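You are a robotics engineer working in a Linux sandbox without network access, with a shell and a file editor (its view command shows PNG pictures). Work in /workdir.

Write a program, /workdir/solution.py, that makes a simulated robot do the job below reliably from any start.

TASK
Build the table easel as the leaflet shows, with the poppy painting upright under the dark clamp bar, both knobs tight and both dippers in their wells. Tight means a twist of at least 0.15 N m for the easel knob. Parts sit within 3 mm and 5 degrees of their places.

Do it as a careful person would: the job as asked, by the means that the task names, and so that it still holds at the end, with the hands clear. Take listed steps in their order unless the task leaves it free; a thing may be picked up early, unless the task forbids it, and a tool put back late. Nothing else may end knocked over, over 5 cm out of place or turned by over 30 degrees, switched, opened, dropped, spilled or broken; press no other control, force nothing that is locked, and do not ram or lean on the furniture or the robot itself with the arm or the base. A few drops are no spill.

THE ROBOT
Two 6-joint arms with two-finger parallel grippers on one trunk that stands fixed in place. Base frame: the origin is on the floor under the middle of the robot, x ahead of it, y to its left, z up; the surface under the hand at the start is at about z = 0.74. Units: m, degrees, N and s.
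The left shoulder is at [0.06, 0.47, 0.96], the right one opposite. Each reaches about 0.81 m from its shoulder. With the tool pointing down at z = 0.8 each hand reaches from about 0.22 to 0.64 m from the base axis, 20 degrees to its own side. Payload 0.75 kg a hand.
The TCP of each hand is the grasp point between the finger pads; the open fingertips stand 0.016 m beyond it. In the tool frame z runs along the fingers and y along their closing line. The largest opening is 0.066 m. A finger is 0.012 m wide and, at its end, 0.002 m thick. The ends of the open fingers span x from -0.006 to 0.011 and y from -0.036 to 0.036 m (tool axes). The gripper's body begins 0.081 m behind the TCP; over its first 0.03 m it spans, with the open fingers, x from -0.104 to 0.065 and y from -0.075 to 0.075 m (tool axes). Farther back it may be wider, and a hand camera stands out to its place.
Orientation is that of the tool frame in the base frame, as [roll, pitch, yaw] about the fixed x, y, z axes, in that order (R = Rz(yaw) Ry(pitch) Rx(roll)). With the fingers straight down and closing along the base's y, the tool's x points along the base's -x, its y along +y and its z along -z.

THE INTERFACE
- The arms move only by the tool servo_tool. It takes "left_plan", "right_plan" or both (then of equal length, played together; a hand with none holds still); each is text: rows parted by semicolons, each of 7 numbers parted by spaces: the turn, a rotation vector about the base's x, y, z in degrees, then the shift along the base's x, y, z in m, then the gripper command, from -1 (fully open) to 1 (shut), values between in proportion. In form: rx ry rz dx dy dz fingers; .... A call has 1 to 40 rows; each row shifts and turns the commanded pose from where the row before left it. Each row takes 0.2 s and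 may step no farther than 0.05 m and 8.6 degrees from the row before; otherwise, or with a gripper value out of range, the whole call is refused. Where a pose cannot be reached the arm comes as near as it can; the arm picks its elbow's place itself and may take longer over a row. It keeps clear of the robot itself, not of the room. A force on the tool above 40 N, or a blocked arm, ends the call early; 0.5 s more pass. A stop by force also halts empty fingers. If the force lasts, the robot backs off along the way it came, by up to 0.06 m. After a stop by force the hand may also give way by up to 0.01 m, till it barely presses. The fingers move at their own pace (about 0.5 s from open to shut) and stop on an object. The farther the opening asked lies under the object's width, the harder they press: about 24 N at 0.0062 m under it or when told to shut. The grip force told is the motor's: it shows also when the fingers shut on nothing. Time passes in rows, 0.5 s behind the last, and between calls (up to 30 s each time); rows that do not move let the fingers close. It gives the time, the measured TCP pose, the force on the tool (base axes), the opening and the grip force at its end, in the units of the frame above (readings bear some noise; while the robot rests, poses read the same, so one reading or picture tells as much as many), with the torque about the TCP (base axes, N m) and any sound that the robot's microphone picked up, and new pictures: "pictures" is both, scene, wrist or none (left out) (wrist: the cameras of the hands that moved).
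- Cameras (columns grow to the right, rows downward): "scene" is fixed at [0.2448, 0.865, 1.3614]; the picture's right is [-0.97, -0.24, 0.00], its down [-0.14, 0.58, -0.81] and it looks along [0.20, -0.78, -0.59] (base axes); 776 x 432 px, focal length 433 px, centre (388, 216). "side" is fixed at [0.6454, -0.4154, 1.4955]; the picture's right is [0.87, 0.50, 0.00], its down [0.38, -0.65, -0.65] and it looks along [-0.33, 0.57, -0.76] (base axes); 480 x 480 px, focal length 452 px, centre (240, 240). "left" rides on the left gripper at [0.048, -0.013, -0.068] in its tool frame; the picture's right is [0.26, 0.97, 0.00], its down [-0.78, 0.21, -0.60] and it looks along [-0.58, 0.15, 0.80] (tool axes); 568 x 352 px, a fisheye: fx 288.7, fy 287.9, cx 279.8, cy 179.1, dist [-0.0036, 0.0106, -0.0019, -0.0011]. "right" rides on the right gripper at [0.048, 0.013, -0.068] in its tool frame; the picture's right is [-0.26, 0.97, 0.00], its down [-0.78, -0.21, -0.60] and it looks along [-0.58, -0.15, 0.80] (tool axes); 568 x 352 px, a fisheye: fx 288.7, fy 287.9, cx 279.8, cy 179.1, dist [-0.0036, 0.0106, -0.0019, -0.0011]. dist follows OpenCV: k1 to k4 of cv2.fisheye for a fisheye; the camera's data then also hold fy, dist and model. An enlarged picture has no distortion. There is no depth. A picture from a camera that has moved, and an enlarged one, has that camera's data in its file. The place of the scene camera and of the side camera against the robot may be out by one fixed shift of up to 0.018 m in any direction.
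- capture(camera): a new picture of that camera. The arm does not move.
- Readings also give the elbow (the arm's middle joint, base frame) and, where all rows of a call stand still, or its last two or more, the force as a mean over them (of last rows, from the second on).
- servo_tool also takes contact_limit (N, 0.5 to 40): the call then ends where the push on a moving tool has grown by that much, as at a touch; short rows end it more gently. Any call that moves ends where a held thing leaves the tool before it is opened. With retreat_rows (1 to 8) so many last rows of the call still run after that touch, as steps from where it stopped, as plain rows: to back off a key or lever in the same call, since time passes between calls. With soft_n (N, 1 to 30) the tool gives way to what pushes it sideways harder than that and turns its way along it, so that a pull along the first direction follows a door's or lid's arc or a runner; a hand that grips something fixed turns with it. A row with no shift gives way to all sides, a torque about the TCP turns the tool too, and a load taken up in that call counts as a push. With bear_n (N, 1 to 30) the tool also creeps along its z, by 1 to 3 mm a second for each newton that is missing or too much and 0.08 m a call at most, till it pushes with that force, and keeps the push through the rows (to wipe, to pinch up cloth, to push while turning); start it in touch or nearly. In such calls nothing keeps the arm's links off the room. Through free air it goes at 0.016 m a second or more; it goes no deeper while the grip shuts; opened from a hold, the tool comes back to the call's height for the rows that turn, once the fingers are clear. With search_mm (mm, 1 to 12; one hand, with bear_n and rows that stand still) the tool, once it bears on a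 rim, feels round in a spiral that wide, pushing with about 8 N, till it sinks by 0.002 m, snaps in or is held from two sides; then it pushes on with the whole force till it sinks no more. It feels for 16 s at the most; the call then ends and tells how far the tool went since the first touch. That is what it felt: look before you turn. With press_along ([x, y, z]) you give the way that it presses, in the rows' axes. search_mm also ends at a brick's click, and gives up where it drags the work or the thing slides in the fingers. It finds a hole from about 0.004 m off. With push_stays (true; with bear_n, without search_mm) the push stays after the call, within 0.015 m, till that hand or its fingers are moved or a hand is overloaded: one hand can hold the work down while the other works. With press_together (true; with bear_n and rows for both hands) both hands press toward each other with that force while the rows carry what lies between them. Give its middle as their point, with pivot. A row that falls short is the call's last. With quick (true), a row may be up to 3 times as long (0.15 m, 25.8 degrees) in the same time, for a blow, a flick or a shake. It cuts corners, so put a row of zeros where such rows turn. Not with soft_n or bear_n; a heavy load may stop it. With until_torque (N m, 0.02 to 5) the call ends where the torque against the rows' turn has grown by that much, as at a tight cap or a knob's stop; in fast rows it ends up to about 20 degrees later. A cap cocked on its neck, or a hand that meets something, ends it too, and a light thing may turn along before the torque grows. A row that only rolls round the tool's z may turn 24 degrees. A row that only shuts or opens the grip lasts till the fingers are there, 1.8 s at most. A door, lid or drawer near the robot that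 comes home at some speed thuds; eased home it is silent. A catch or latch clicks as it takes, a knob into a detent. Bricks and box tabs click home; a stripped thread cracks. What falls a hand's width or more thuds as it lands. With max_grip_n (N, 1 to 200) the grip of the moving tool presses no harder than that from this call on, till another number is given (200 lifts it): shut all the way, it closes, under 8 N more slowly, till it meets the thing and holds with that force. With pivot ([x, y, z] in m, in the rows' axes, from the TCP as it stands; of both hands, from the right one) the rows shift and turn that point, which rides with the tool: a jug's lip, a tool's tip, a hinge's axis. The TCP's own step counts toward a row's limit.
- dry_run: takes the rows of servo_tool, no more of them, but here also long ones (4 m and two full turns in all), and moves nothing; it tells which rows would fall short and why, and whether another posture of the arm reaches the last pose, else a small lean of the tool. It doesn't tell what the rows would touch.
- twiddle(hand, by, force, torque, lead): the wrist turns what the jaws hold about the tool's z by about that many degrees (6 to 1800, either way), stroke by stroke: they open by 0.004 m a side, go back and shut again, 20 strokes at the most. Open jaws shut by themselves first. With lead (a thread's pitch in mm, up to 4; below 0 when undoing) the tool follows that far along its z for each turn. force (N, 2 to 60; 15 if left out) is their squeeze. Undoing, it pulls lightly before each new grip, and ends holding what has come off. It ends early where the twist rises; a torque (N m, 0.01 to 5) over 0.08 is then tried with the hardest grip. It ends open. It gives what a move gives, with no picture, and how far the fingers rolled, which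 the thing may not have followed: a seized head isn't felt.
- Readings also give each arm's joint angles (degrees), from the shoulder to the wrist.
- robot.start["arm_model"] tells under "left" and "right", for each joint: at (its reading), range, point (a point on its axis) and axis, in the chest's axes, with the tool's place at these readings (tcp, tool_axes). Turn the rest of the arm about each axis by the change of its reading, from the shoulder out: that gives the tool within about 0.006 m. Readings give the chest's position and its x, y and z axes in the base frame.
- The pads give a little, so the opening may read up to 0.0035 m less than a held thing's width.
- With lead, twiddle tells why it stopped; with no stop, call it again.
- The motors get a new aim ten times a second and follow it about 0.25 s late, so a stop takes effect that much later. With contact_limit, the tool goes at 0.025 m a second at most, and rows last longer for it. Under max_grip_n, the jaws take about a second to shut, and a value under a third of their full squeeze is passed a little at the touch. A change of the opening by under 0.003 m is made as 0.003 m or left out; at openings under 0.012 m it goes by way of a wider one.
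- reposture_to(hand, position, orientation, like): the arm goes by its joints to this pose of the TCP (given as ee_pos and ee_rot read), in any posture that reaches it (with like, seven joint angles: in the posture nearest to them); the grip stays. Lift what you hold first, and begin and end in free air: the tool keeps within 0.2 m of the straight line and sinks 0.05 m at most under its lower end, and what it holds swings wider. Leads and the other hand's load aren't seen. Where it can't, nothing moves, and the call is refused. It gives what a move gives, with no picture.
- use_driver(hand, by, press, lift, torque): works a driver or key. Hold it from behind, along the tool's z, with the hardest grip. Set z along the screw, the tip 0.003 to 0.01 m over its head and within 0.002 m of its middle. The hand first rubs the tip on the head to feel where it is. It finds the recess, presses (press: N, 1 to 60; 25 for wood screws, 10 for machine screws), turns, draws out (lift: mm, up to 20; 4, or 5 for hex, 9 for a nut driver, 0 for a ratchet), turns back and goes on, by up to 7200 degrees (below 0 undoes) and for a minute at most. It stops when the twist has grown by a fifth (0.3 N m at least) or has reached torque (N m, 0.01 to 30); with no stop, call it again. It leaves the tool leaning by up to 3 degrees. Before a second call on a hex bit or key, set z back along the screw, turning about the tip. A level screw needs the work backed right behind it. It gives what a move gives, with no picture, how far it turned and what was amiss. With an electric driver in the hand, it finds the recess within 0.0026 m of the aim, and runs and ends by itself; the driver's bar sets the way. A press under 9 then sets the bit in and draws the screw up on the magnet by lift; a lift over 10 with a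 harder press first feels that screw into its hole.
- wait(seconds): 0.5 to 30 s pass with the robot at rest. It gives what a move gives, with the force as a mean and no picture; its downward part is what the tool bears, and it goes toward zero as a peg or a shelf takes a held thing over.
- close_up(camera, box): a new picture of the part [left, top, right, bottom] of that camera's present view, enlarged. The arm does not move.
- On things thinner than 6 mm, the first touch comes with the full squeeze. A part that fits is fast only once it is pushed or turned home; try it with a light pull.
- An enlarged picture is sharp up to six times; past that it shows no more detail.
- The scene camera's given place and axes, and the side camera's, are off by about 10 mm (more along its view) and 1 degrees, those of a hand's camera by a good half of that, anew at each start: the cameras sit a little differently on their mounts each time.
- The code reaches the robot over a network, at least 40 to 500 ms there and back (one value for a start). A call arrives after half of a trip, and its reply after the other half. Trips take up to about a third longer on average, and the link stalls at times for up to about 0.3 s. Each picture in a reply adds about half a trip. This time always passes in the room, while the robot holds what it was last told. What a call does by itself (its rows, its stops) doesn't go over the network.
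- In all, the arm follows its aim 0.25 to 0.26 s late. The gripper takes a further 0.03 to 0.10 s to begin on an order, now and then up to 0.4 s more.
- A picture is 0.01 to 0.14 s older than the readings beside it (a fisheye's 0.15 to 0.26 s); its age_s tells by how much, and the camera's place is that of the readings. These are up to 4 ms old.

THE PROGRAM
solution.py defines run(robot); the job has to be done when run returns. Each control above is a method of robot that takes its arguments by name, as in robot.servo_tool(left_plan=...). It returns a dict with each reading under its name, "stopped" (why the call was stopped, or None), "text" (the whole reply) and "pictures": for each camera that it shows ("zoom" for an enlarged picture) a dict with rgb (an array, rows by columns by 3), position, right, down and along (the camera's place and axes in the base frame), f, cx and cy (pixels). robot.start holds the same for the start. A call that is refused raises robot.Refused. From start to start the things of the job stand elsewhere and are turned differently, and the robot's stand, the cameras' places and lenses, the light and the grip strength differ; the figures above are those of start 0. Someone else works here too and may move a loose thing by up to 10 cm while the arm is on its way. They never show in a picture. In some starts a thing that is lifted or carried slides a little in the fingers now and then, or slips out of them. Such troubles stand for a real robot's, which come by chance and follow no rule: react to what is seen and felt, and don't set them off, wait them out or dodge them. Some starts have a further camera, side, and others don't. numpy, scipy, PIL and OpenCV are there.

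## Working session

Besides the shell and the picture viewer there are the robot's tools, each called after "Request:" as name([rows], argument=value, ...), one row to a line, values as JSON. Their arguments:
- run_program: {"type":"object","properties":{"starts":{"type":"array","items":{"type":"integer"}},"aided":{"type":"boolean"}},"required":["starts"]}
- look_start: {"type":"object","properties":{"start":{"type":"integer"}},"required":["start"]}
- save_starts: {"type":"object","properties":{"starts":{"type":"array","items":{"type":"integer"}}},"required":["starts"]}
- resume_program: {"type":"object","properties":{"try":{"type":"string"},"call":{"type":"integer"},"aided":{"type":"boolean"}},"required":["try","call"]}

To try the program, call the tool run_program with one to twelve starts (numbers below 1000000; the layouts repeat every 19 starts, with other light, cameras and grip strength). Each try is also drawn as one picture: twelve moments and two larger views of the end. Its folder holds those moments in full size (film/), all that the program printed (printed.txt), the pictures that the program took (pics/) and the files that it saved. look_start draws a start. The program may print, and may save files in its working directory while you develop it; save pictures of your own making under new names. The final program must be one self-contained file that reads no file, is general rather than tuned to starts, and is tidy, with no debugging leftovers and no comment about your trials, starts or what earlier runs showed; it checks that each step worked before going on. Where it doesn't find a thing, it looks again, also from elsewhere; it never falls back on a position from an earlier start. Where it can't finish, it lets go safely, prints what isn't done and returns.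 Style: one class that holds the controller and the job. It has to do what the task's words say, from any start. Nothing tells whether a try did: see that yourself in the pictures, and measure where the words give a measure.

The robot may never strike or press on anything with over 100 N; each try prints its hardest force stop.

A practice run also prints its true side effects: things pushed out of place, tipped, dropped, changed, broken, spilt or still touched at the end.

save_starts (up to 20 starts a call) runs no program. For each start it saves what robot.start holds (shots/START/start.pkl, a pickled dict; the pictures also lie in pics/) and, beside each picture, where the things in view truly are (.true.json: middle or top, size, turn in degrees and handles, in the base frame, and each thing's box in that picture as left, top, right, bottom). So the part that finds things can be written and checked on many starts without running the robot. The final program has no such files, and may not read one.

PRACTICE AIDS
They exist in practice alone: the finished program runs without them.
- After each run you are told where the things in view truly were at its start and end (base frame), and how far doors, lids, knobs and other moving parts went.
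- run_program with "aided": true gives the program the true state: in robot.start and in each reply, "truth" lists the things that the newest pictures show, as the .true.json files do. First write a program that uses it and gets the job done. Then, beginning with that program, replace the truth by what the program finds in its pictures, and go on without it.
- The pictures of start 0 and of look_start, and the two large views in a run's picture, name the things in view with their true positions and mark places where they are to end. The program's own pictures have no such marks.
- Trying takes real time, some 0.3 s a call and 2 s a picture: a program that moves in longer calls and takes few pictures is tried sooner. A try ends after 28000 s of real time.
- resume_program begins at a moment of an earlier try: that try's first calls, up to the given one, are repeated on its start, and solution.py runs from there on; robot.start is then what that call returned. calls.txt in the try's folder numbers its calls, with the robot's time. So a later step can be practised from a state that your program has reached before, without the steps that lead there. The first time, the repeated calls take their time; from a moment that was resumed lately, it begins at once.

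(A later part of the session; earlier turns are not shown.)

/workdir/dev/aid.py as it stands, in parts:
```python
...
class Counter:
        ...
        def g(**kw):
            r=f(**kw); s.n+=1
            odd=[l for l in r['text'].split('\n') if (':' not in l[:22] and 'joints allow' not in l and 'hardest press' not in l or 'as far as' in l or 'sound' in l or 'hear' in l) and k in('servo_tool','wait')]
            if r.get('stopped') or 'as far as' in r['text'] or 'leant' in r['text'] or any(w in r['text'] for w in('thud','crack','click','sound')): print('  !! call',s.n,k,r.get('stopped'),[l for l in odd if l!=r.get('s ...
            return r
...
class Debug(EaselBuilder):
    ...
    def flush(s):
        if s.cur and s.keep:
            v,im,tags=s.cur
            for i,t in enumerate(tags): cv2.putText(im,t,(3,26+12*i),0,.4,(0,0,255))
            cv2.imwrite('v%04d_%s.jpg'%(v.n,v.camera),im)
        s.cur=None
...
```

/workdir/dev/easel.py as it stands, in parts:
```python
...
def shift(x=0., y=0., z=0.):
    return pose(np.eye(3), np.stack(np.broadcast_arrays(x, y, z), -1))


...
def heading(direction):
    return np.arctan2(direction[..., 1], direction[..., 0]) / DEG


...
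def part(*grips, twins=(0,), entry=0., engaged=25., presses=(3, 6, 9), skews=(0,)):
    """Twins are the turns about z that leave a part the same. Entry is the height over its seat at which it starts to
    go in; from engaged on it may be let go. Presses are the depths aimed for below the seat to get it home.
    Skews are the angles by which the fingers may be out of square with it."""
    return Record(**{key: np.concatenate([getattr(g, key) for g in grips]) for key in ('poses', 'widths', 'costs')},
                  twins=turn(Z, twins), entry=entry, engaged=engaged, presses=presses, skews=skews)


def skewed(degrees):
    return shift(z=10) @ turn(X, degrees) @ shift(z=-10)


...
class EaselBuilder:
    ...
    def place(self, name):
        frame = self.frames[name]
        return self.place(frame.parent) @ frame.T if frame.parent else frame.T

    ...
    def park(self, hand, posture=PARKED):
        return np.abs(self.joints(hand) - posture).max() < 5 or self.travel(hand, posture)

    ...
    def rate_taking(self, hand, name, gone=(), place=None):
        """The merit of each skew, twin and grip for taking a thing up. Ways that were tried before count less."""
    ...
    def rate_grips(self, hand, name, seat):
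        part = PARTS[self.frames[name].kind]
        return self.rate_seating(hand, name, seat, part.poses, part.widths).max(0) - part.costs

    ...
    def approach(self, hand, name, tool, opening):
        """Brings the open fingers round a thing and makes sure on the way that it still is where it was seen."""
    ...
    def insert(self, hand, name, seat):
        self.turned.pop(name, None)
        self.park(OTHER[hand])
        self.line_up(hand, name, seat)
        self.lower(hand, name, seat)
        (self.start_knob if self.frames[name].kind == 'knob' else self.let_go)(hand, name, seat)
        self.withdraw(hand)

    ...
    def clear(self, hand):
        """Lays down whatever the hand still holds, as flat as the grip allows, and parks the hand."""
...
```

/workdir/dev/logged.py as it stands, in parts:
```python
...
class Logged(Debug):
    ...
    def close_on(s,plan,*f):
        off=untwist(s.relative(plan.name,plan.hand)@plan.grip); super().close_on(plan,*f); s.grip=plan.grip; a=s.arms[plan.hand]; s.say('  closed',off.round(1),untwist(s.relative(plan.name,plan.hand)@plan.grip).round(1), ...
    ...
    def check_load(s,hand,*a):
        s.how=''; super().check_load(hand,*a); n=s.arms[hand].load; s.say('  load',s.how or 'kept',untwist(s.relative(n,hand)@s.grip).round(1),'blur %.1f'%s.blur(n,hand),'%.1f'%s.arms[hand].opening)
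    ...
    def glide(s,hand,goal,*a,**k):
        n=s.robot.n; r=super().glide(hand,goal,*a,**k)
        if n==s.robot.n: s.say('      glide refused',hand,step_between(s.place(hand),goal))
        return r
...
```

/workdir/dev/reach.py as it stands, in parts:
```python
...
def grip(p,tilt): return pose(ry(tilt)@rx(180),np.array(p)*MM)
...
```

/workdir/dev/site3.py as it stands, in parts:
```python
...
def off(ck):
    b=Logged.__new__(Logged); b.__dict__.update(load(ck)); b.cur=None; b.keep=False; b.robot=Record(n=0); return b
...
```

View /workdir/view/m.png

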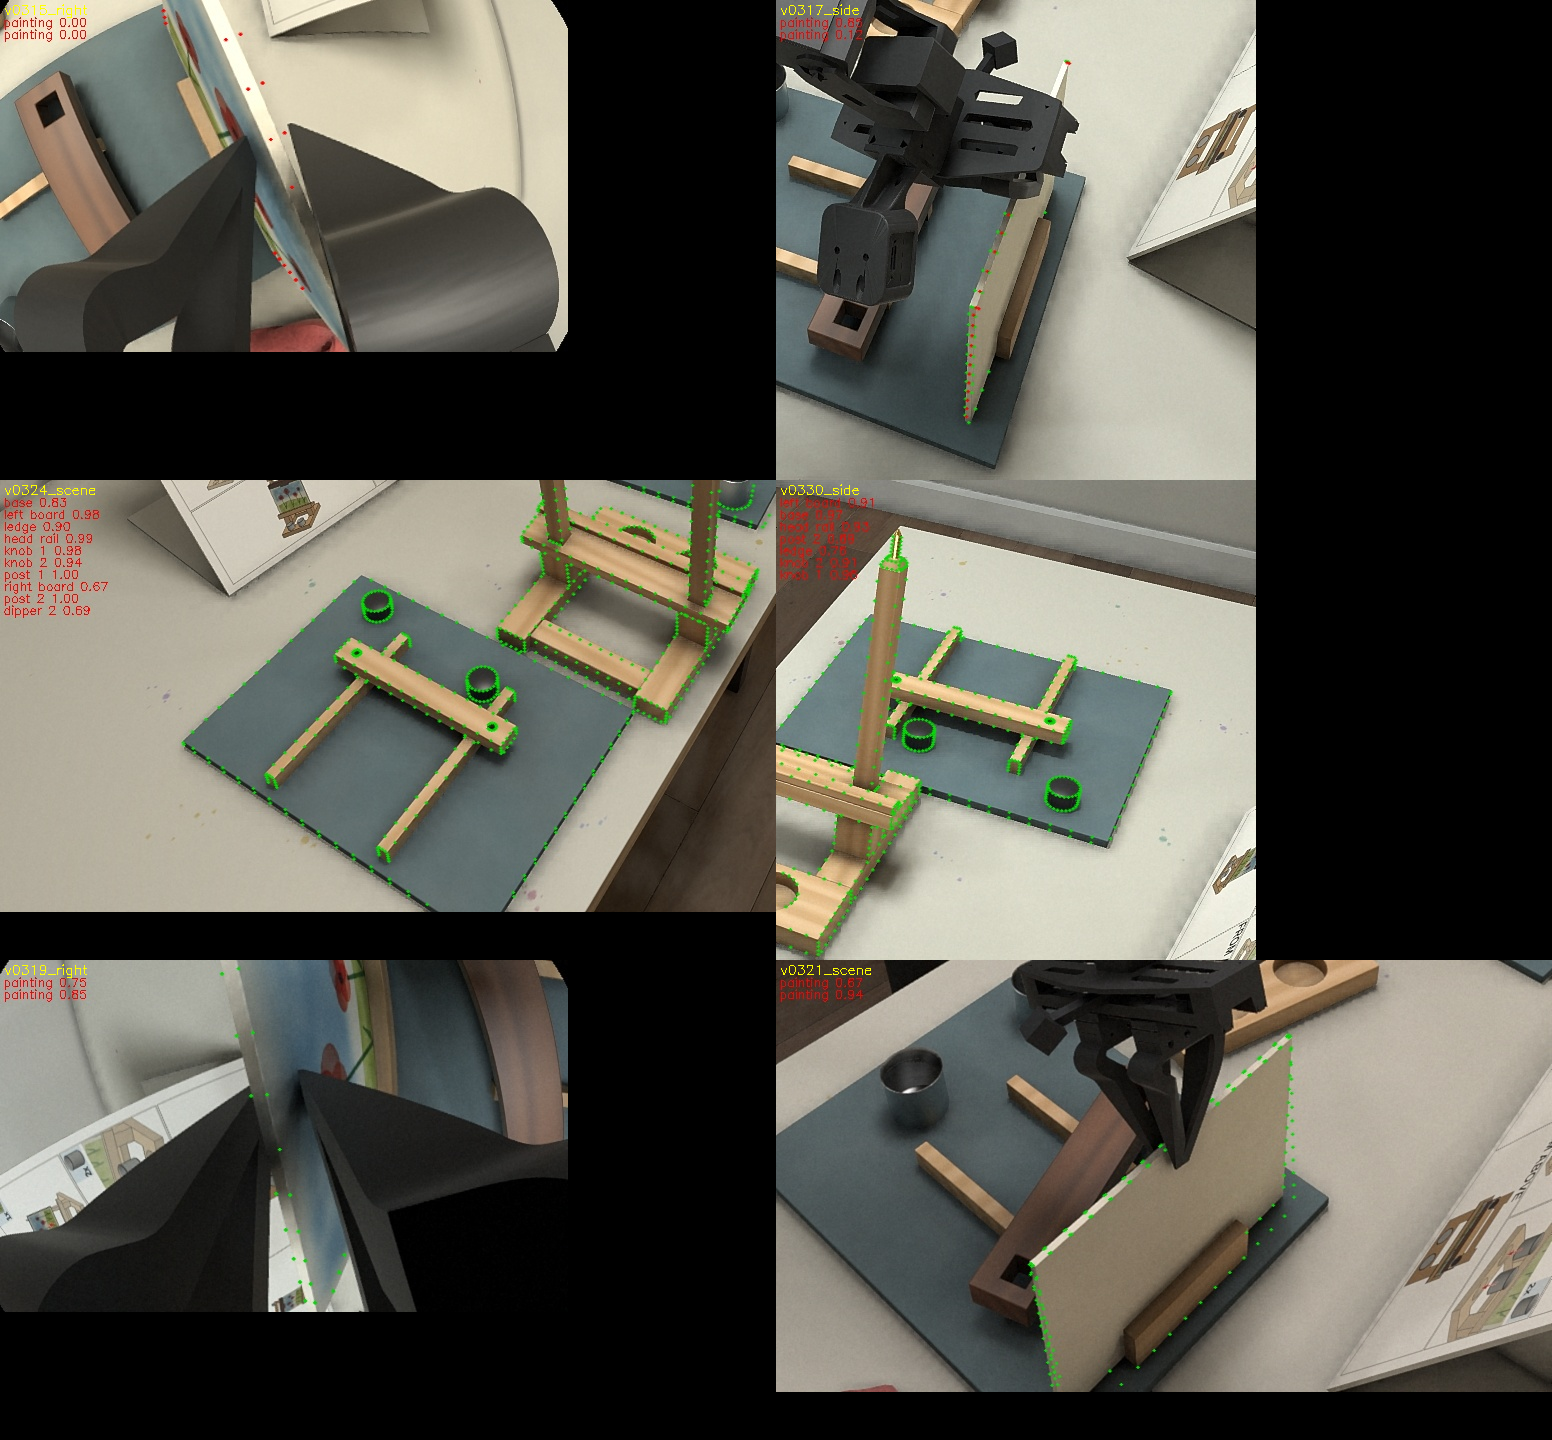

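```bash
cd /workdir && grep -n -i -B1 -A8 "right board\|holder\|BOARD_TOP" src/20_shapes.py | head -90; cat dev/site3.py | head -40; cat dev/aid.py; grep -h "== s8" runs/033_start5[45]/printed.txt
```

```text
4-TABLE_HEIGHT = 740.
5:BOARD_TOP, HOLDER_Y = 9., 135.
6-POST_X, POST_LENGTH, STUD_TIP, SOCKET_DEPTH = 75., 240., 263., 36.
7-MAST = shift(0, 12.4, 63.1) @ turn(X, -10)    # between the sockets' mouths, z along the posts
8-WELLS = shift([-35, 35], -74.2, 10)
9-LEDGE_THICKNESS, PAINTING_HEIGHT, HEAD_THICKNESS = 14., 150., 14.
10-UNDERSIDE = [(0, k) for k in range(4)]
11-TOPSIDE = [(1, k) for k in range(4)]
12-
13-
--
110-
111:SLAB = block(-120, 120, -160, 160, 2, BOARD_TOP, BOARD)
112-MODELS = {kind: model(pieces) for kind, pieces in {
113-    'base': easel_base(),
114-    'post': [prism([square(6, 0), square(8, 4), square(8, 235), square(5.5, POST_LENGTH)]), tube(3, 241, 257, ANY)],
115-    'ledge': [block(-110, 110, -30, 16.2, 0, LEDGE_THICKNESS, skip=[(1, 0)]),
116-              block(-110, 110, -30, -16.2, LEDGE_THICKNESS, 21.8, skip=UNDERSIDE),
117-              mouth(square(8.7, LEDGE_THICKNESS, -POST_X)), mouth(square(8.7, LEDGE_THICKNESS, POST_X))],
118-    'painting': [block(-100, 100, -2, 2, 0, PAINTING_HEIGHT, ANY, 0)],
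119-    'clamp bar': [block(-95, 95, -24, 16.2, 0, 19.8), block(-25, 25, -24, -16, -7, 0, skip=TOPSIDE),
--
125-    'dipper': [tube(20, 0, 38, ANY), hoop(0 * Z, 20, -1, 1, ANY), hoop(39.5 * Z, 21, 1, 1, ANY)],
126:    'left board': [SLAB] + [block(-110, 70, y - 5.2, y + 5.2, BOARD_TOP, 25.2, skip=UNDERSIDE) for y in (-60, 60)],
127:    'right board': [SLAB, block(-50, 50, 122.6, 147.4, BOARD_TOP, 39, skip=UNDERSIDE)]
128:    + [block(x - 5.2, x + 5.2, -67, 56, BOARD_TOP, 25.2, skip=UNDERSIDE) for x in (-40, 40)],
129-    'finger+': finger(1), 'finger-': finger(-1), 'left palm': palm(-1), 'right palm': palm(1),
130-    'upper arm': [bulk(-30, 30, -35, 35, -30, UPPER_ARM + 25), bulk(-30, 90, -35, 35, UPPER_ARM - 30, UPPER_ARM + 30)],
131-    'forearm': [bulk(-25, 25, -35, 35, -25, FOREARM + 20)],
132-}.items()}
133-
134-
135-# ---------------------------------------------------------------- solids
136-
from logged import *
def off(ck):
    b=Logged.__new__(Logged); b.__dict__.update(load(ck)); b.cur=None; b.keep=False; b.robot=Record(n=0); return b
def detail(b,site):
    out=[]; pf=b.plan_fetch; ps=b.plan_strokes
    def f(names,seat):
        t=time.time(); p=pf(names,seat); out.append('%s %s(%.0fs)'%(names[0][:2],'%s%.1f'%(p.hand[0],p.merit) if p else 'NONE',time.time()-t)); return p
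    def g(name,seat):
        p=ps(name,seat); out.append('[%s]'%('%s%d'%(p.hand[0],p.stroke) if p else 'NONE')); return p
    b.plan_fetch=f; b.plan_strokes=g; b.rehearsing=True; b.merits=[]; m=b.rehearse(site,-999); del b.plan_fetch,b.plan_strokes
    print(site[:2,3].round(),'%4.0f %.1f'%(heading(site[:3,0]),m),' '.join(out),flush=True)
if __name__=='__main__':
    b=off(sys.argv[1]); S=b.sites(); m=b.rate_sites(S); print(len(S)); tried=[]
    for i in np.argsort(-m):
        if len(tried)<int(sys.argv[2]) and all(np.linalg.norm(step_between(S[i],o))>20 for o in tried):
            tried.append(S[i]); print('%.1f'%m[i],bool(b.plan_carrying(S[i])),end=' '); detail(b,S[i])
import pickle,sys,time,os,glob
os.environ.setdefault('OMP_NUM_THREADS','1'); os.environ.setdefault('OPENBLAS_NUM_THREADS','1')
from easel import *
np.set_printoptions(suppress=True,precision=2,linewidth=200)
cv2.setNumThreads(1)
def load(f): return pickle.load(open(f,'rb'))
def truth_poses(truth):
    out={};n={}
    for t in truth:
        m=t['name']
        if 'centre' not in t or 'size' not in t: continue
        c=np.array(t['centre'])*1000; fl=lambda z,*o: shift(c[0],c[1],z)@turn(Z,t.get('yaw',0))@shift(*o)
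        if 'base' in m: k,T='base',fl(740)
        elif 'board' in m: k,T=('right board' if t['size'][2]>.03 else 'left board'),fl(740)
        elif 'post' in m: k,T='post',fl(c[2])@turn(X,-90)@shift(z=-130)
        elif 'head' in m: k,T='head rail',fl(c[2]-7)
        elif 'ledge' in m: k,T='ledge',fl(c[2]-11,0,7,0)
        elif 'clamp' in m: k,T='clamp bar',fl(c[2])@turn(X,-t['tilt'])@shift(0,4,-6.3)
        elif 'knob' in m: k,T='knob',fl(c[2]-9)
        elif 'dipper' in m: k,T='dipper',fl(c[2]-20)
        elif 'poppy' in m: k,T='painting',fl(c[2]-75)
        else: continue
        n[k]=n.get(k,0)+1
        out[k+(' %d'%n[k] if k in('post','knob','dipper') else '')]=(k,T)
    return out
def seed_truth(b,truth,noise=0):
    for name,(k,T) in truth_poses(truth).items():
        d=spread([0,0,2],[5,5,0]) if 'board' in k or k=='base' else spread([2,1,1],[4,.3,4],(0,0,130)) [[1,0,2,3,4,5]][:,[1,0,2,3,4,5]]*0+spread([.2,1.5,.3],[4,.3,4],(0,0,130)) if k=='post' else spread([6 if k=='clamp bar' else .5,.3,2],[4,4,.4+2*(k=='clamp bar')])
        if noise: T=T@twist(b.random.multivariate_normal(np.zeros(6),d)*noise)
        b.add(name,'table',inverse(b.place('table'))@T,d,k)
def draw(b,v,names,scale=1.):
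    im=cv2.resize(cv2.cvtColor(v.picture['rgb'],cv2.COLOR_RGB2BGR),None,fx=scale,fy=scale,interpolation=cv2.INTER_CUBIC)
    for n in names:
        l=b.outline_in(v,n)
        if not len(l.uv): continue
        off,st=edges_across(v.tones,l,4); hit=(st*np.exp(-.5*(off/np.maximum(.25*l.scale,.8)[:,None])**2)).max(1)>.2
        for u,h in zip(l.uv,hit): cv2.circle(im,tuple(int(x) for x in (u*scale-.5)*16),20,(0,220,0) if h else (0,0,255),-1,cv2.LINE_AA,4)
    return im
sys.path.insert(0,'/workdir/tools')
from montage import montage
COL=[(255,0,0),(0,160,0),(0,0,255),(200,0,200),(0,160,200),(0,0,0)]
def plot(series,xl,yl,w=250,h=220,title='',gx=1,gy=.5,lines=False):
    im=np.full((h,w,3),255,np.uint8); f=lambda x,y:(int((x-xl[0])/(xl[1]-xl[0])*w),int(h-(y-yl[0])/(yl[1]-yl[0])*h))
    for x in np.arange(np.ceil(xl[0]/gx),xl[1]/gx)*gx: cv2.line(im,f(x,yl[0]),f(x,yl[1]),(220,)*3 if x else (150,)*3)
    for y in np.arange(np.ceil(yl[0]/gy),yl[1]/gy)*gy: cv2.line(im,f(xl[0],y),f(xl[1],y),(220,)*3 if y else (150,)*3)
    for k,(xs,ys) in enumerate(series):
        p=[f(x,y) for x,y in zip(xs,ys)]
        for a in p: cv2.circle(im,a,2,COL[k%6],-1)
        if lines and p: cv2.polylines(im,[np.array(p)],False,COL[k%6])
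    cv2.putText(im,title,(3,12),0,.4,(0,0,0)); cv2.rectangle(im,(0,0),(w-1,h-1),(0,0,0)); return im
class Counter:
    def __init__(s,robot,n=0): s.r=robot; s.n=n; s.start=robot.start; s.Refused=robot.Refused
    def __getattr__(s,k):
        f=getattr(s.r,k)
        def g(**kw):
            r=f(**kw); s.n+=1
            odd=[l for l in r['text'].split('\n') if (':' not in l[:22] and 'joints allow' not in l and 'hardest press' not in l or 'as far as' in l or 'sound' in l or 'hear' in l) and k in('servo_tool','wait')]
            if r.get('stopped') or 'as far as' in r['text'] or 'leant' in r['text'] or any(w in r['text'] for w in('thud','crack','click','sound')): print('  !! call',s.n,k,r.get('stopped'),[l for l in odd if l!=r.get('stopped')])
            return r
        return g
class Debug(EaselBuilder):
    keep=True
    def __init__(s,robot,ckpt=None):
        if ckpt:
            s.__dict__.update(load(ckpt)); s.robot=Counter(robot,s.calls); s.note(robot.start)
            for a in s.arms.values(): a.marks=getattr(a,'marks',None); a.skewed=getattr(a,'skewed',None); a.made_good=np.zeros(6)
        else: super().__init__(Counter(robot))
        s.cur=None
    def checkpoint(s,tag):
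        s.flush(); s.calls=s.robot.n; d={k:v for k,v in s.__dict__.items() if k not in('robot','reply','cur','record')}
        pickle.dump(d,open(f'ck_{tag}.pk','wb')); print(f'== {tag} call {s.calls} t={s.reply["time_s"]:.0f} cpu={time.process_time():.0f}')
    def flush(s):
        if s.cur and s.keep:
            v,im,tags=s.cur
            for i,t in enumerate(tags): cv2.putText(im,t,(3,26+12*i),0,.4,(0,0,255))
            cv2.imwrite('v%04d_%s.jpg'%(v.n,v.camera),im)
        s.cur=None
    def view(s,camera,picture):
        s.flush(); v=super().view(camera,picture); v.n=s.robot.n; s.cur=(v,cv2.cvtColor(picture['rgb'],cv2.COLOR_RGB2BGR),[]); return v
    def align(s,v,name,*a,**k):
        r=super().align(v,name,*a,**k)
        if s.cur and s.cur[0] is v and r is not None and s.keep:
            s.cur[2].append('%s %.2f'%(name,r)); l=s.outline_in(v,name)
            for u in l.uv: cv2.circle(s.cur[1],tuple(int(x) for x in (u-.5)*16),16,(0,220,0) if r>=.6 else (0,0,255),-1,cv2.LINE_AA,4)
        return r
    def truth(s,*words):
        r=s.robot.capture(camera='scene')
        for t in r.get('truth',[]):
            if any(w in t['name'] for w in words): print('   truth',{k:v for k,v in t.items() if k!='size'})
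def sd(C): return np.sqrt(np.diag(C))
def offline(ck):
    b=Debug.__new__(Debug); b.__dict__.update(load(ck)); b.cur=None; b.keep=False; return b
== s8 call 298 t=508 cpu=170
== s8 call 304 t=546 cpu=165
```

```bash
cd /workdir && cat > dev/p1.py <<'E'
from site3 import *
for r in sys.argv[1:]:
    b=off('/workdir/runs/%s/ck_s8.pk'%r); part=PARTS['painting']; print(r,b.place('painting')[:3,3].round(),'%.0f'%heading(b.place('painting')[:3,0]))
    part.skews=(0,-10,10,-14,14,-18,18,-22,22,-26,26); b.tried.clear()
    t=b.rate_taking('right','painting')[:,0]
    seat=b.place('base')@SEATS['painting'][0]; puts={h:b.rate_grips(h,'painting',seat) for h in HANDS}
    for k,s in enumerate(part.skews):
        if t[k].max()>-9:
            o=np.argsort(-t[k])[:3]; print('  ',s,(t[k]>-9).sum(),[('%.2f'%(t[k,g]+abs(s)/40),part.poses[g][:3,3].round().tolist(),'put %.1f'%puts['right'][g]) for g in o if t[k,g]>-9])
E
cd dev && python3 p1.py 033_start54 033_start55 033_start52 033_start51 033_start47 027_start1 027_start2 027_start5
```

```text
033_start54 [ 695. -299.  749.] -85
   -18 5 [('0.20', [-9.0, -0.0, 143.0], 'put -inf'), ('0.19', [6.0, -0.0, 143.0], 'put -inf'), ('0.19', [-24.0, -0.0, 143.0], 'put -inf')]
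   -22 22 [('0.66', [50.0, -0.0, 145.0], 'put -inf'), ('0.66', [35.0, -0.0, 145.0], 'put -inf'), ('0.64', [20.0, -0.0, 145.0], 'put -inf')]
   22 18 [('0.63', [44.0, 0.0, 147.0], 'put -inf'), ('0.62', [29.0, 0.0, 147.0], 'put -inf'), ('0.60', [14.0, 0.0, 147.0], 'put -inf')]
   -26 34 [('0.95', [49.0, -0.0, 145.0], 'put -inf'), ('0.95', [48.0, -0.0, 146.0], 'put -inf'), ('0.93', [34.0, -0.0, 145.0], 'put -inf')]
   26 34 [('0.93', [43.0, 0.0, 146.0], 'put -inf'), ('0.91', [44.0, 0.0, 147.0], 'put -inf'), ('0.91', [42.0, 0.0, 146.0], 'put -inf')]
033_start55 [ 649. -274.  749.] -88
   -10 29 [('1.18', [105.0, -0.0, 118.0], 'put -inf'), ('1.17', [105.0, -0.0, 93.0], 'put -inf'), ('1.13', [105.0, -0.0, 117.0], 'put -inf')]
   10 38 [('1.18', [101.0, 0.0, 98.0], 'put -inf'), ('1.16', [101.0, 0.0, 123.0], 'put -inf'), ('1.16', [102.0, 0.0, 122.0], 'put -inf')]
   -14 37 [('1.25', [105.0, -0.0, 118.0], 'put -inf'), ('1.24', [105.0, -0.0, 117.0], 'put -inf'), ('1.21', [105.0, -0.0, 93.0], 'put -inf')]
   14 41 [('1.25', [102.0, 0.0, 122.0], 'put -inf'), ('1.23', [101.0, 0.0, 123.0], 'put -inf'), ('1.20', [101.0, 0.0, 98.0], 'put -inf')]
   -18 47 [('1.27', [50.0, -0.0, 145.0], 'put -inf'), ('1.26', [105.0, -0.0, 117.0], 'put -inf'), ('1.24', [35.0, -0.0, 145.0], 'put -inf')]
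   18 41 [('1.25', [103.0, 0.0, 121.0], 'put -inf'), ('1.23', [102.0, 0.0, 122.0], 'put -inf'), ('1.23', [44.0, 0.0, 147.0], 'put -inf')]
   -22 41 [('1.33', [48.0, -0.0, 146.0], 'put -inf'), ('1.30', [49.0, -0.0, 145.0], 'put -inf'), ('1.30', [19.0, -0.0, 145.0], 'put -inf')]
   22 43 [('1.31', [42.0, 0.0, 146.0], 'put -inf'), ('1.31', [103.0, 0.0, 121.0], 'put -inf'), ('1.30', [43.0, 0.0, 146.0], 'put -inf')]
   -26 41 [('1.33', [33.0, -0.0, 146.0], 'put -inf'), ('1.33', [3.0, -0.0, 146.0], 'put -inf'), ('1.33', [18.0, -0.0, 146.0], 'put -inf')]
   26 45 [('1.33', [27.0, 0.0, 146.0], 'put -inf'), ('1.33', [12.0, 0.0, 146.0], 'put -inf'), ('1.33', [42.0, 0.0, 146.0], 'put -inf')]
033_start52 [ 694. -211.  749.] -96
   -10 8 [('1.13', [105.0, -0.0, 117.0], 'put -inf'), ('1.11', [105.0, -0.0, 93.0], 'put -inf'), ('1.10', [105.0, -0.0, 118.0], 'put -inf')]
   10 16 [('1.13', [102.0, 0.0, 122.0], 'put -inf'), ('1.10', [101.0, 0.0, 98.0], 'put -inf'), ('1.07', [101.0, 0.0, 123.0], 'put -inf')]
   -14 11 [('1.24', [105.0, -0.0, 117.0], 'put -inf'), ('1.21', [105.0, -0.0, 118.0], 'put -inf'), ('1.16', [105.0, -0.0, 93.0], 'put -inf')]
   14 14 [('1.23', [102.0, 0.0, 122.0], 'put -inf'), ('1.17', [101.0, 0.0, 123.0], 'put -inf'), ('1.16', [103.0, 0.0, 121.0], 'put -inf')]
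   -18 16 [('1.26', [105.0, -0.0, 117.0], 'put -inf'), ('1.15', [105.0, -0.0, 118.0], 'put -inf'), ('1.15', [105.0, -0.0, 93.0], 'put -inf')]
   18 12 [('1.25', [103.0, 0.0, 121.0], 'put -inf'), ('1.23', [102.0, 0.0, 122.0], 'put -inf'), ('1.16', [102.0, 0.0, 97.0], 'put -inf')]
   -22 11 [('1.18', [105.0, -0.0, 117.0], 'put -inf'), ('1.05', [105.0, -0.0, 118.0], 'put -inf'), ('1.05', [105.0, -0.0, 93.0], 'put -inf')]
   22 12 [('1.31', [103.0, 0.0, 121.0], 'put -inf'), ('1.21', [104.0, 0.0, 120.0], 'put -inf'), ('1.16', [102.0, 0.0, 97.0], 'put -inf')]
   -26 14 [('1.02', [51.0, -0.0, 144.0], 'put -inf'), ('0.97', [50.0, -0.0, 145.0], 'put -inf'), ('0.95', [36.0, -0.0, 144.0], 'put -inf')]
   26 17 [('1.29', [104.0, 0.0, 120.0], 'put -inf'), ('1.28', [103.0, 0.0, 121.0], 'put -inf'), ('1.09', [102.0, 0.0, 122.0], 'put -inf')]
033_start51 [ 642. -261.  749.] -85
   -10 29 [('1.11', [105.0, -0.0, 93.0], 'put -inf'), ('1.09', [105.0, -0.0, 118.0], 'put -inf'), ('1.05', [104.0, -0.0, 70.0], 'put -inf')]
   10 39 [('1.11', [101.0, 0.0, 98.0], 'put -inf'), ('1.10', [99.0, 0.0, 74.0], 'put -inf'), ('1.07', [101.0, 0.0, 123.0], 'put -inf')]
   -14 39 [('1.21', [105.0, -0.0, 118.0], 'put -inf'), ('1.19', [105.0, -0.0, 117.0], 'put -inf'), ('1.17', [105.0, -0.0, 93.0], 'put -inf')]
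   14 42 [('1.19', [102.0, 0.0, 122.0], 'put -inf'), ('1.18', [101.0, 0.0, 123.0], 'put -inf'), ('1.15', [101.0, 0.0, 98.0], 'put -inf')]
   -18 50 [('1.26', [50.0, -0.0, 145.0], 'put -inf'), ('1.25', [105.0, -0.0, 117.0], 'put -inf'), ('1.24', [35.0, -0.0, 145.0], 'put -inf')]
   18 43 [('1.23', [102.0, 0.0, 122.0], 'put -inf'), ('1.22', [43.0, 0.0, 146.0], 'put -inf'), ('1.21', [44.0, 0.0, 147.0], 'put -inf')]
   -22 43 [('1.35', [48.0, -0.0, 146.0], 'put -inf'), ('1.31', [33.0, -0.0, 146.0], 'put -inf'), ('1.30', [34.0, -0.0, 145.0], 'put -inf')]
   22 45 [('1.33', [42.0, 0.0, 146.0], 'put -inf'), ('1.30', [28.0, 0.0, 146.0], 'put -inf'), ('1.30', [43.0, 0.0, 146.0], 'put -inf')]
   -26 42 [('1.33', [3.0, -0.0, 146.0], 'put -inf'), ('1.33', [33.0, -0.0, 146.0], 'put -inf'), ('1.33', [18.0, -0.0, 146.0], 'put -inf')]
   26 46 [('1.33', [27.0, 0.0, 146.0], 'put -inf'), ('1.33', [42.0, 0.0, 146.0], 'put -inf'), ('1.33', [-3.0, 0.0, 146.0], 'put -inf')]
033_start47 [ 640. -171.  750.] -97
   0 38 [('1.29', [105.0, -0.0, 118.0], 'put -inf'), ('1.28', [105.0, -0.0, 117.0], 'put -inf'), ('1.28', [102.0, 0.0, 122.0], 'put -inf')]
   -10 24 [('1.36', [105.0, -0.0, 117.0], 'put -inf'), ('1.35', [105.0, -0.0, 118.0], 'put -inf'), ('1.35', [105.0, -0.0, 93.0], 'put -inf')]
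   10 35 [('1.36', [102.0, 0.0, 122.0], 'put -inf'), ('1.36', [103.0, 0.0, 121.0], 'put -inf'), ('1.36', [102.0, 0.0, 97.0], 'put -inf')]
   -14 24 [('1.32', [105.0, -0.0, 117.0], 'put -inf'), ('1.25', [105.0, -0.0, 118.0], 'put -inf'), ('1.25', [105.0, -0.0, 93.0], 'put -inf')]
   14 28 [('1.37', [104.0, 0.0, 120.0], 'put -inf'), ('1.37', [103.0, 0.0, 121.0], 'put -inf'), ('1.30', [102.0, 0.0, 122.0], 'put -inf')]
   -18 28 [('1.26', [105.0, -0.0, 117.0], 'put -inf'), ('1.21', [50.0, -0.0, 145.0], 'put -inf'), ('1.15', [105.0, -0.0, 93.0], 'put -inf')]
   18 23 [('1.37', [104.0, 0.0, 120.0], 'put -inf'), ('1.34', [103.0, 0.0, 121.0], 'put -inf'), ('1.23', [102.0, 0.0, 97.0], 'put -inf')]
   -22 23 [('1.22', [35.0, -0.0, 145.0], 'put -inf'), ('1.22', [50.0, -0.0, 145.0], 'put -inf'), ('1.20', [105.0, -0.0, 117.0], 'put -inf')]
   22 23 [('1.37', [104.0, 0.0, 120.0], 'put -inf'), ('1.31', [103.0, 0.0, 121.0], 'put -inf'), ('1.24', [44.0, 0.0, 147.0], 'put -inf')]
   -26 24 [('1.26', [49.0, -0.0, 145.0], 'put -inf'), ('1.18', [34.0, -0.0, 145.0], 'put -inf'), ('1.17', [20.0, -0.0, 145.0], 'put -inf')]
   26 27 [('1.36', [104.0, 0.0, 120.0], 'put -inf'), ('1.28', [103.0, 0.0, 121.0], 'put -inf'), ('1.24', [43.0, 0.0, 146.0], 'put -inf')]
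027_start1 [ 642. -109.  749.] -84
   -10 8 [('0.98', [105.0, -0.0, 93.0], 'put -inf'), ('0.98', [105.0, -0.0, 117.0], 'put -inf'), ('0.95', [105.0, -0.0, 118.0], 'put -inf')]
   10 12 [('1.00', [102.0, 0.0, 122.0], 'put -inf'), ('0.96', [101.0, 0.0, 98.0], 'put -inf'), ('0.91', [101.0, 0.0, 123.0], 'put -inf')]
   -14 9 [('1.15', [105.0, -0.0, 117.0], 'put -inf'), ('1.10', [105.0, -0.0, 118.0], 'put -inf'), ('1.08', [105.0, -0.0, 93.0], 'put -inf')]
   14 13 [('1.15', [102.0, 0.0, 122.0], 'put -inf'), ('1.06', [101.0, 0.0, 123.0], 'put -inf'), ('1.06', [101.0, 0.0, 98.0], 'put -inf')]
   -18 15 [('1.16', [105.0, -0.0, 117.0], 'put -inf'), ('1.15', [105.0, -0.0, 118.0], 'put -inf'), ('1.11', [105.0, -0.0, 93.0], 'put -inf')]
   18 10 [('1.20', [102.0, 0.0, 122.0], 'put -inf'), ('1.18', [103.0, 0.0, 121.0], 'put -inf'), ('1.13', [101.0, 0.0, 123.0], 'put -inf')]
   -22 11 [('1.05', [105.0, -0.0, 118.0], 'put -inf'), ('1.02', [105.0, -0.0, 117.0], 'put -inf'), ('1.00', [105.0, -0.0, 93.0], 'put -inf')]
   22 12 [('1.25', [103.0, 0.0, 121.0], 'put -inf'), ('1.16', [102.0, 0.0, 122.0], 'put -inf'), ('1.12', [102.0, 0.0, 97.0], 'put -inf')]
   -26 15 [('1.00', [51.0, -0.0, 144.0], 'put -inf'), ('0.96', [50.0, -0.0, 145.0], 'put -inf'), ('0.94', [36.0, -0.0, 144.0], 'put -inf')]
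   26 17 [('1.28', [103.0, 0.0, 121.0], 'put -inf'), ('1.10', [104.0, 0.0, 120.0], 'put -inf'), ('1.09', [102.0, 0.0, 122.0], 'put -inf')]
027_start2 [ 687. -134.  749.] -89
   -14 5 [('0.78', [105.0, -0.0, 117.0], 'put -inf'), ('0.68', [105.0, -0.0, 93.0], 'put -inf'), ('0.66', [105.0, -0.0, 118.0], 'put -inf')]
   14 5 [('0.73', [102.0, 0.0, 122.0], 'put -inf'), ('0.60', [101.0, 0.0, 98.0], 'put -inf'), ('0.54', [101.0, 0.0, 123.0], 'put -inf')]
   -18 6 [('0.97', [105.0, -0.0, 117.0], 'put -inf'), ('0.87', [105.0, -0.0, 118.0], 'put -inf'), ('0.85', [105.0, -0.0, 93.0], 'put -inf')]
   18 8 [('0.94', [102.0, 0.0, 122.0], 'put -inf'), ('0.88', [103.0, 0.0, 121.0], 'put -inf'), ('0.79', [101.0, 0.0, 123.0], 'put -inf')]
   -22 3 [('0.98', [105.0, -0.0, 117.0], 'put -inf'), ('0.97', [105.0, -0.0, 118.0], 'put -inf'), ('0.90', [105.0, -0.0, 93.0], 'put -inf')]
   22 5 [('1.04', [103.0, 0.0, 121.0], 'put -inf'), ('1.03', [102.0, 0.0, 122.0], 'put -inf'), ('0.91', [101.0, 0.0, 123.0], 'put -inf')]
   -26 3 [('0.56', [51.0, -0.0, 144.0], 'put -inf'), ('0.42', [36.0, -0.0, 144.0], 'put -inf'), ('0.18', [21.0, -0.0, 144.0], 'put -inf')]
   26 6 [('1.13', [103.0, 0.0, 121.0], 'put -inf'), ('1.07', [102.0, 0.0, 122.0], 'put -inf'), ('0.98', [104.0, 0.0, 120.0], 'put -inf')]
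027_start5 [ 643. -204.  749.] -86
   -10 17 [('1.15', [105.0, -0.0, 93.0], 'put -inf'), ('1.14', [105.0, -0.0, 118.0], 'put -inf'), ('1.12', [105.0, -0.0, 117.0], 'put -inf')]
   10 27 [('1.15', [101.0, 0.0, 98.0], 'put -inf'), ('1.14', [102.0, 0.0, 122.0], 'put -inf'), ('1.12', [101.0, 0.0, 123.0], 'put -inf')]
   -14 25 [('1.24', [105.0, -0.0, 118.0], 'put -inf'), ('1.24', [105.0, -0.0, 117.0], 'put -inf'), ('1.19', [105.0, -0.0, 93.0], 'put -inf')]
   14 27 [('1.24', [102.0, 0.0, 122.0], 'put -inf'), ('1.22', [101.0, 0.0, 123.0], 'put -inf'), ('1.18', [101.0, 0.0, 98.0], 'put -inf')]
   -18 32 [('1.26', [105.0, -0.0, 117.0], 'put -inf'), ('1.15', [105.0, -0.0, 118.0], 'put -inf'), ('1.15', [105.0, -0.0, 93.0], 'put -inf')]
   18 26 [('1.25', [103.0, 0.0, 121.0], 'put -inf'), ('1.23', [102.0, 0.0, 122.0], 'put -inf'), ('1.17', [102.0, 0.0, 97.0], 'put -inf')]
   -22 29 [('1.21', [50.0, -0.0, 145.0], 'put -inf'), ('1.20', [105.0, -0.0, 117.0], 'put -inf'), ('1.16', [35.0, -0.0, 145.0], 'put -inf')]
   22 31 [('1.31', [103.0, 0.0, 121.0], 'put -inf'), ('1.21', [44.0, 0.0, 147.0], 'put -inf'), ('1.20', [104.0, 0.0, 120.0], 'put -inf')]
   -26 33 [('1.26', [49.0, -0.0, 145.0], 'put -inf'), ('1.24', [34.0, -0.0, 145.0], 'put -inf'), ('1.23', [48.0, -0.0, 146.0], 'put -inf')]
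   26 37 [('1.29', [104.0, 0.0, 120.0], 'put -inf'), ('1.28', [103.0, 0.0, 121.0], 'put -inf'), ('1.27', [43.0, 0.0, 146.0], 'put -inf')]
```

```bash
cd /workdir && cat > dev/exp_p.py <<'E'
from logged import *
def trial(robot,ck,skew,back,force,g=(5,145),pace=4):
    b=Logged(robot,ck); part=PARTS['painting']; b.tried.clear(); part.skews=(skew,)
    t=b.rate_taking('right','painting')[0,0]
    k=np.argmax(np.where(t>-9,-np.abs(part.poses[:,0,3]-g[0])-np.abs(part.poses[:,2,3]-g[1])+20*t,-999))
    plan=Record(name='painting',hand='right',skew=skew,grip=part.poses[k]@shift(z=-back),width=4.,merit=t[k])
    print('grip',plan.grip[:3,3].round(),plan.grip[:3,2],t[k])
    b.park('left'); b.approach('right','painting',plan.grip@skewed(skew),4+GAP+abs(skew)/3)
    b.close_on(plan,force); z0=b.place('right')[2,3]
    try:
        for _ in range(9):
            b.glide('right',shift(z=6)@b.place('right'),pace)
            print('   z %.1f'%(b.place('right')[2,3]-z0),'open %.1f'%b.arms['right'].opening,b.reply['right_grasp_force'],b.reply['right_force'])
        b.check_load('right')
    except RuntimeError as e: print('SETBACK',e)
    b.flush()
E
cat > solution.py <<'E'
import sys; sys.path.insert(0,'/workdir/dev')
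from exp_p import *
def run(robot):
    trial(robot,'/workdir/runs/033_start54/ck_s8.pk',-26,10,9.)
E
```

```text
(no output)
```

Request:
resume_program(try="033_start54", call=298)

```text
start 54: the program ran to its end; ended at 540 s after 28 calls; force stops 0; side effects: none; picture: runs/034_start54/film.png
truly, at the start (base frame, m): easel base middle [0.593, -0.058, 0.773], turned -91.0 degrees; easel post middle [0.556, 0.304, 0.773], turned -90.0 degrees; water dipper middle [0.438, -0.225, 0.769], turned -46.0 degrees; easel post middle [0.557, 0.254, 0.773], turned -90.0 degrees; water dipper middle [0.451, -0.361, 0.769], turned -85.0 degrees; easel ledge middle [0.52, -0.31, 0.776], turned -85.0 degrees; poppy painting middle [0.696, -0.295, 0.824], turned -85.0 degrees; easel clamp bar middle [0.598, -0.303, 0.771], turned -85.0 degrees; easel head rail middle [0.557, 0.194, 0.772], turned 0.0 degrees; easel knob middle [0.524, 0.149, 0.758], turned 75.0 degrees; easel knob middle [0.667, 0.127, 0.758], turned -90.0 degrees; easel parts board middle [0.562, -0.306, 0.759], turned -85.0 degrees; easel parts board middle [0.557, 0.214, 0.752], turned -90.0 degrees
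truly, at the end (base frame, m): easel base middle [0.46, -0.017, 0.773], turned 0.0 degrees; easel post middle [0.535, 0.013, 0.896], turned -90.0 degrees; water dipper middle [0.445, -0.223, 0.769], turned -47.0 degrees; easel post middle [0.385, 0.013, 0.896], turned 180.0 degrees; water dipper middle [0.455, -0.359, 0.769], turned -86.0 degrees; easel ledge middle [0.46, -0.01, 0.815], turned 0.0 degrees; poppy painting middle [0.725, -0.31, 0.777], turned -74.0 degrees; easel clamp bar middle [0.603, -0.305, 0.771], turned -86.0 degrees; easel head rail middle [0.557, 0.194, 0.772], turned 0.0 degrees; easel knob middle [0.524, 0.149, 0.758], turned 75.0 degrees; easel knob middle [0.667, 0.127, 0.758], turned -90.0 degrees; easel parts board middle [0.567, -0.307, 0.759], turned -86.0 degrees; red painting shirt middle [0.712, -0.587, 0.762], its own corners (two of the hem, then the upper outer ends) [[0.692, -0.629, 0.741], [0.726, -0.594, 0.762], [0.645, -0.671, 0.743], [0.786, -0.619, 0.741]], the middle of its top edge [0.634, -0.487, 0.744], 24% lying open; easel leaflet middle [0.888, -0.031, 0.873], turned -96.0 degrees
grip [  8.  -0. 154.] [-0.34  0.   -0.94] 0.23084631155146662
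[307]       settle right False 5 made good 10.0 [-0.6  0.4 -0.   2.7  3.8 -2.4]
[314]       settle right False 5 made good 11.1 [ 0.1  0.1 -0.1 -1.5 -1.2  3.1]
[319]   closed [25.9 -0.1  0.2  1.4  5.6 -2.1] [25.6  0.2  0.7  2.2  4.3 -0.4] 9.5 marks None
   z 4.1 open 9.2 13.0 [-5.9, -0.8, -3.5]
   z 5.2 open 9.2 12.0 [-6.0, -0.1, -5.3]
   z 9.4 open 8.8 12.8 [-6.9, -1.0, -5.4]
   z 14.7 open 8.8 11.8 [-6.0, -0.3, -5.9]
   z 21.3 open 8.8 11.1 [-6.5, -0.9, -6.2]
   z 29.2 open 8.8 11.6 [-5.7, -0.9, -6.2]
  !! call 326 servo_tool stopped in row 3 (right hand): the held thing left the tool; the commanded pose is now the measured one []
SETBACK the painting slipped out of the fingers
```

```bash
cd /workdir && sed -i 's/-26,10,9\.)/-26,0,200.)/' solution.py && cat solution.py
```

```text
import sys; sys.path.insert(0,'/workdir/dev')
from exp_p import *
def run(robot):
    trial(robot,'/workdir/runs/033_start54/ck_s8.pk',-26,0,200.)
```

Request:
resume_program(try="033_start54", call=298)

```text
start 54: the program ran to its end; ended at 546 s after 36 calls; force stops 0; side effects: easel painting is still touched; picture: runs/035_start54/film.png
truly, at the start (base frame, m): easel base middle [0.593, -0.058, 0.773], turned -91.0 degrees; easel post middle [0.556, 0.304, 0.773], turned -90.0 degrees; water dipper middle [0.438, -0.225, 0.769], turned -46.0 degrees; easel post middle [0.557, 0.254, 0.773], turned -90.0 degrees; water dipper middle [0.451, -0.361, 0.769], turned -85.0 degrees; easel ledge middle [0.52, -0.31, 0.776], turned -85.0 degrees; poppy painting middle [0.696, -0.295, 0.824], turned -85.0 degrees; easel clamp bar middle [0.598, -0.303, 0.771], turned -85.0 degrees; easel head rail middle [0.557, 0.194, 0.772], turned 0.0 degrees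; easel knob middle [0.524, 0.149, 0.758], turned 75.0 degrees; easel knob middle [0.667, 0.127, 0.758], turned -90.0 degrees; easel parts board middle [0.562, -0.306, 0.759], turned -85.0 degrees; easel parts board middle [0.557, 0.214, 0.752], turned -90.0 degrees
truly, at the end (base frame, m): easel base middle [0.46, -0.017, 0.773], turned 0.0 degrees; easel post middle [0.535, 0.013, 0.896], turned -90.0 degrees; water dipper middle [0.491, -0.198, 0.777], turned -55.0 degrees; easel post middle [0.385, 0.013, 0.896], turned 180.0 degrees; water dipper middle [0.49, -0.335, 0.778], turned -91.0 degrees; easel ledge middle [0.46, -0.01, 0.815], turned 0.0 degrees; poppy painting middle [0.721, -0.296, 0.883], turned -92.0 degrees; easel clamp bar middle [0.64, -0.294, 0.81], turned -91.0 degrees; easel head rail middle [0.557, 0.194, 0.772], turned 0.0 degrees; easel knob middle [0.524, 0.149, 0.758], turned 75.0 degrees; easel knob middle [0.667, 0.127, 0.758], turned -90.0 degrees; easel parts board middle [0.604, -0.293, 0.791], turned -92.0 degrees; red painting shirt middle [0.712, -0.587, 0.762], its own corners (two of the hem, then the upper outer ends) [[0.692, -0.629, 0.741], [0.726, -0.594, 0.762], [0.645, -0.671, 0.743], [0.786, -0.619, 0.741]], the middle of its top edge [0.634, -0.487, 0.744], 24% lying open; easel leaflet middle [0.884, -0.032, 0.873], turned -97.0 degrees
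grip [  5.  -0. 145.] [-0.34  0.   -0.94] 0.23084727261897553
[315]       settle right False 5 made good 7.2 [-0.3  0.   0.1  1.   2.3 -0.7]
[320]   closed [26.3 -0.1 -0.  -1.   2.   1.7] [18.6 -3.4  3.2 -2.8  3.2  2.9] 8.2 marks None
   z -0.0 open 7.8 33.1 [-3.0, -0.5, -2.7]
   z 4.9 open 7.5 32.7 [-4.7, -0.8, -6.8]
   z 6.7 open 7.1 33.7 [4.0, 0.0, -5.9]
   z 16.3 open 6.5 32.9 [-0.2, -0.1, -6.2]
   z 30.9 open 5.8 33.1 [-5.9, -0.2, -7.0]
   z 41.4 open 5.4 33.7 [-7.8, -1.3, -8.1]
   z 47.7 open 5.1 33.2 [-18.3, -2.2, -7.5]
   z 53.4 open 4.8 33.2 [-17.1, -1.8, -6.6]
   z 57.0 open 4.8 33.4 [-18.4, -1.8, -7.0]
[334]   closed [18.6 -3.4  3.2 -2.8  3.2  2.9] [ 8.4 -2.2  0.3  0.6  1.   0.6] 4.8 marks None
[334]   load meas [ 8.4 -2.2  0.3  0.6  1.   0.6] blur 1.8 4.8
```

```bash
cd /workdir && sed -i 's/-26,0,200\.)/-26,8,3.)/' solution.py && cat solution.py; ls runs/033_start55 | tail -50 | head -30
```

```text
import sys; sys.path.insert(0,'/workdir/dev')
from exp_p import *
def run(robot):
    trial(robot,'/workdir/runs/033_start54/ck_s8.pk',-26,8,3.)
v0382_right.jpg
v0387_left.jpg
v0391_left.jpg
v0396_right.jpg
v0399_right.jpg
v0405_scene.jpg
v0407_scene.jpg
v0409_scene.jpg
v0411_side.jpg
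v0413_side.jpg
v0415_side.jpg
v0418_left.jpg
v0421_left.jpg
v0425_right.jpg
v0428_right.jpg
v0432_left.jpg
v0436_left.jpg
v0441_right.jpg
v0445_right.jpg
v0450_left.jpg
v0454_left.jpg
v0458_right.jpg
v0461_right.jpg
v0465_left.jpg
v0468_left.jpg
v0473_right.jpg
v0477_right.jpg
v0483_scene.jpg
v0485_scene.jpg
v0487_scene.jpg
```

Request:
resume_program(try="033_start54", call=298)

```text
start 54: the program ran to its end; ended at 545 s after 33 calls; force stops 0; side effects: easel painting is still touched; picture: runs/036_start54/film.png
truly, at the start (base frame, m): easel base middle [0.593, -0.058, 0.773], turned -91.0 degrees; easel post middle [0.556, 0.304, 0.773], turned -90.0 degrees; water dipper middle [0.438, -0.225, 0.769], turned -46.0 degrees; easel post middle [0.557, 0.254, 0.773], turned -90.0 degrees; water dipper middle [0.451, -0.361, 0.769], turned -85.0 degrees; easel ledge middle [0.52, -0.31, 0.776], turned -85.0 degrees; poppy painting middle [0.696, -0.295, 0.824], turned -85.0 degrees; easel clamp bar middle [0.598, -0.303, 0.771], turned -85.0 degrees; easel head rail middle [0.557, 0.194, 0.772], turned 0.0 degrees; easel knob middle [0.524, 0.149, 0.758], turned 75.0 degrees; easel knob middle [0.667, 0.127, 0.758], turned -90.0 degrees; easel parts board middle [0.562, -0.306, 0.759], turned -85.0 degrees; easel parts board middle [0.557, 0.214, 0.752], turned -90.0 degrees
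truly, at the end (base frame, m): easel base middle [0.46, -0.017, 0.773], turned 0.0 degrees; easel post middle [0.535, 0.013, 0.896], turned -90.0 degrees; water dipper middle [0.451, -0.222, 0.769], turned -49.0 degrees; easel post middle [0.385, 0.013, 0.896], turned 180.0 degrees; water dipper middle [0.458, -0.359, 0.769], turned -88.0 degrees; easel ledge middle [0.46, -0.01, 0.815], turned 0.0 degrees; poppy painting middle [0.728, -0.299, 0.888], turned -93.0 degrees; easel clamp bar middle [0.607, -0.309, 0.771], turned -88.0 degrees; easel head rail middle [0.557, 0.194, 0.772], turned 0.0 degrees; easel knob middle [0.524, 0.149, 0.758], turned 75.0 degrees; easel knob middle [0.667, 0.127, 0.758], turned -90.0 degrees; easel parts board middle [0.571, -0.31, 0.759], turned -88.0 degrees; red painting shirt middle [0.712, -0.587, 0.762], its own corners (two of the hem, then the upper outer ends) [[0.692, -0.629, 0.741], [0.726, -0.594, 0.762], [0.645, -0.671, 0.743], [0.786, -0.619, 0.741]], the middle of its top edge [0.634, -0.487, 0.744], 24% lying open; easel leaflet middle [0.884, -0.032, 0.873], turned -97.0 degrees
grip [  8.  -0. 152.] [-0.34  0.   -0.94] 0.23084727261897553
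[306]       settle right True 4 made good 9.1 [ 0.3 -0.1  0.1 -2.3 -1.7  1.1]
[312]       settle right True 4 made good 10.3 [ 0.  -0.2 -0.1  0.1 -0.2  2.8]
[317]   closed [26.   0.2  0.1 -0.1  4.5 -1.8] [25.5  0.3  1.3 -0.5  4.2 -0.2] 9.5 marks None
   z 1.4 open 8.5 17.6 [-5.6, -0.8, -4.7]
   z 5.1 open 8.2 16.1 [-10.5, -1.9, -7.2]
   z 8.4 open 7.8 15.5 [-8.0, -1.8, -7.0]
   z 9.8 open 7.5 14.8 [-4.8, -1.0, -6.5]
   z 14.4 open 7.1 13.6 [-5.8, -0.6, -7.0]
   z 23.1 open 7.1 13.6 [-4.0, -0.6, -5.4]
   z 37.7 open 4.1 2.6 [-3.8, 0.1, -5.0]
   z 47.2 open 3.7 2.5 [-3.1, -1.3, -5.2]
   z 59.1 open 3.7 2.2 [-5.3, -1.1, -4.0]
[331]   closed [25.5  0.3  1.3 -0.5  4.2 -0.2] [ 0.3 -1.2 -0.  -0.9  0.2  0.8] 3.1 marks None
[331]   load meas [ 0.3 -1.2 -0.  -0.9  0.2  0.8] blur 1.7 3.1
```

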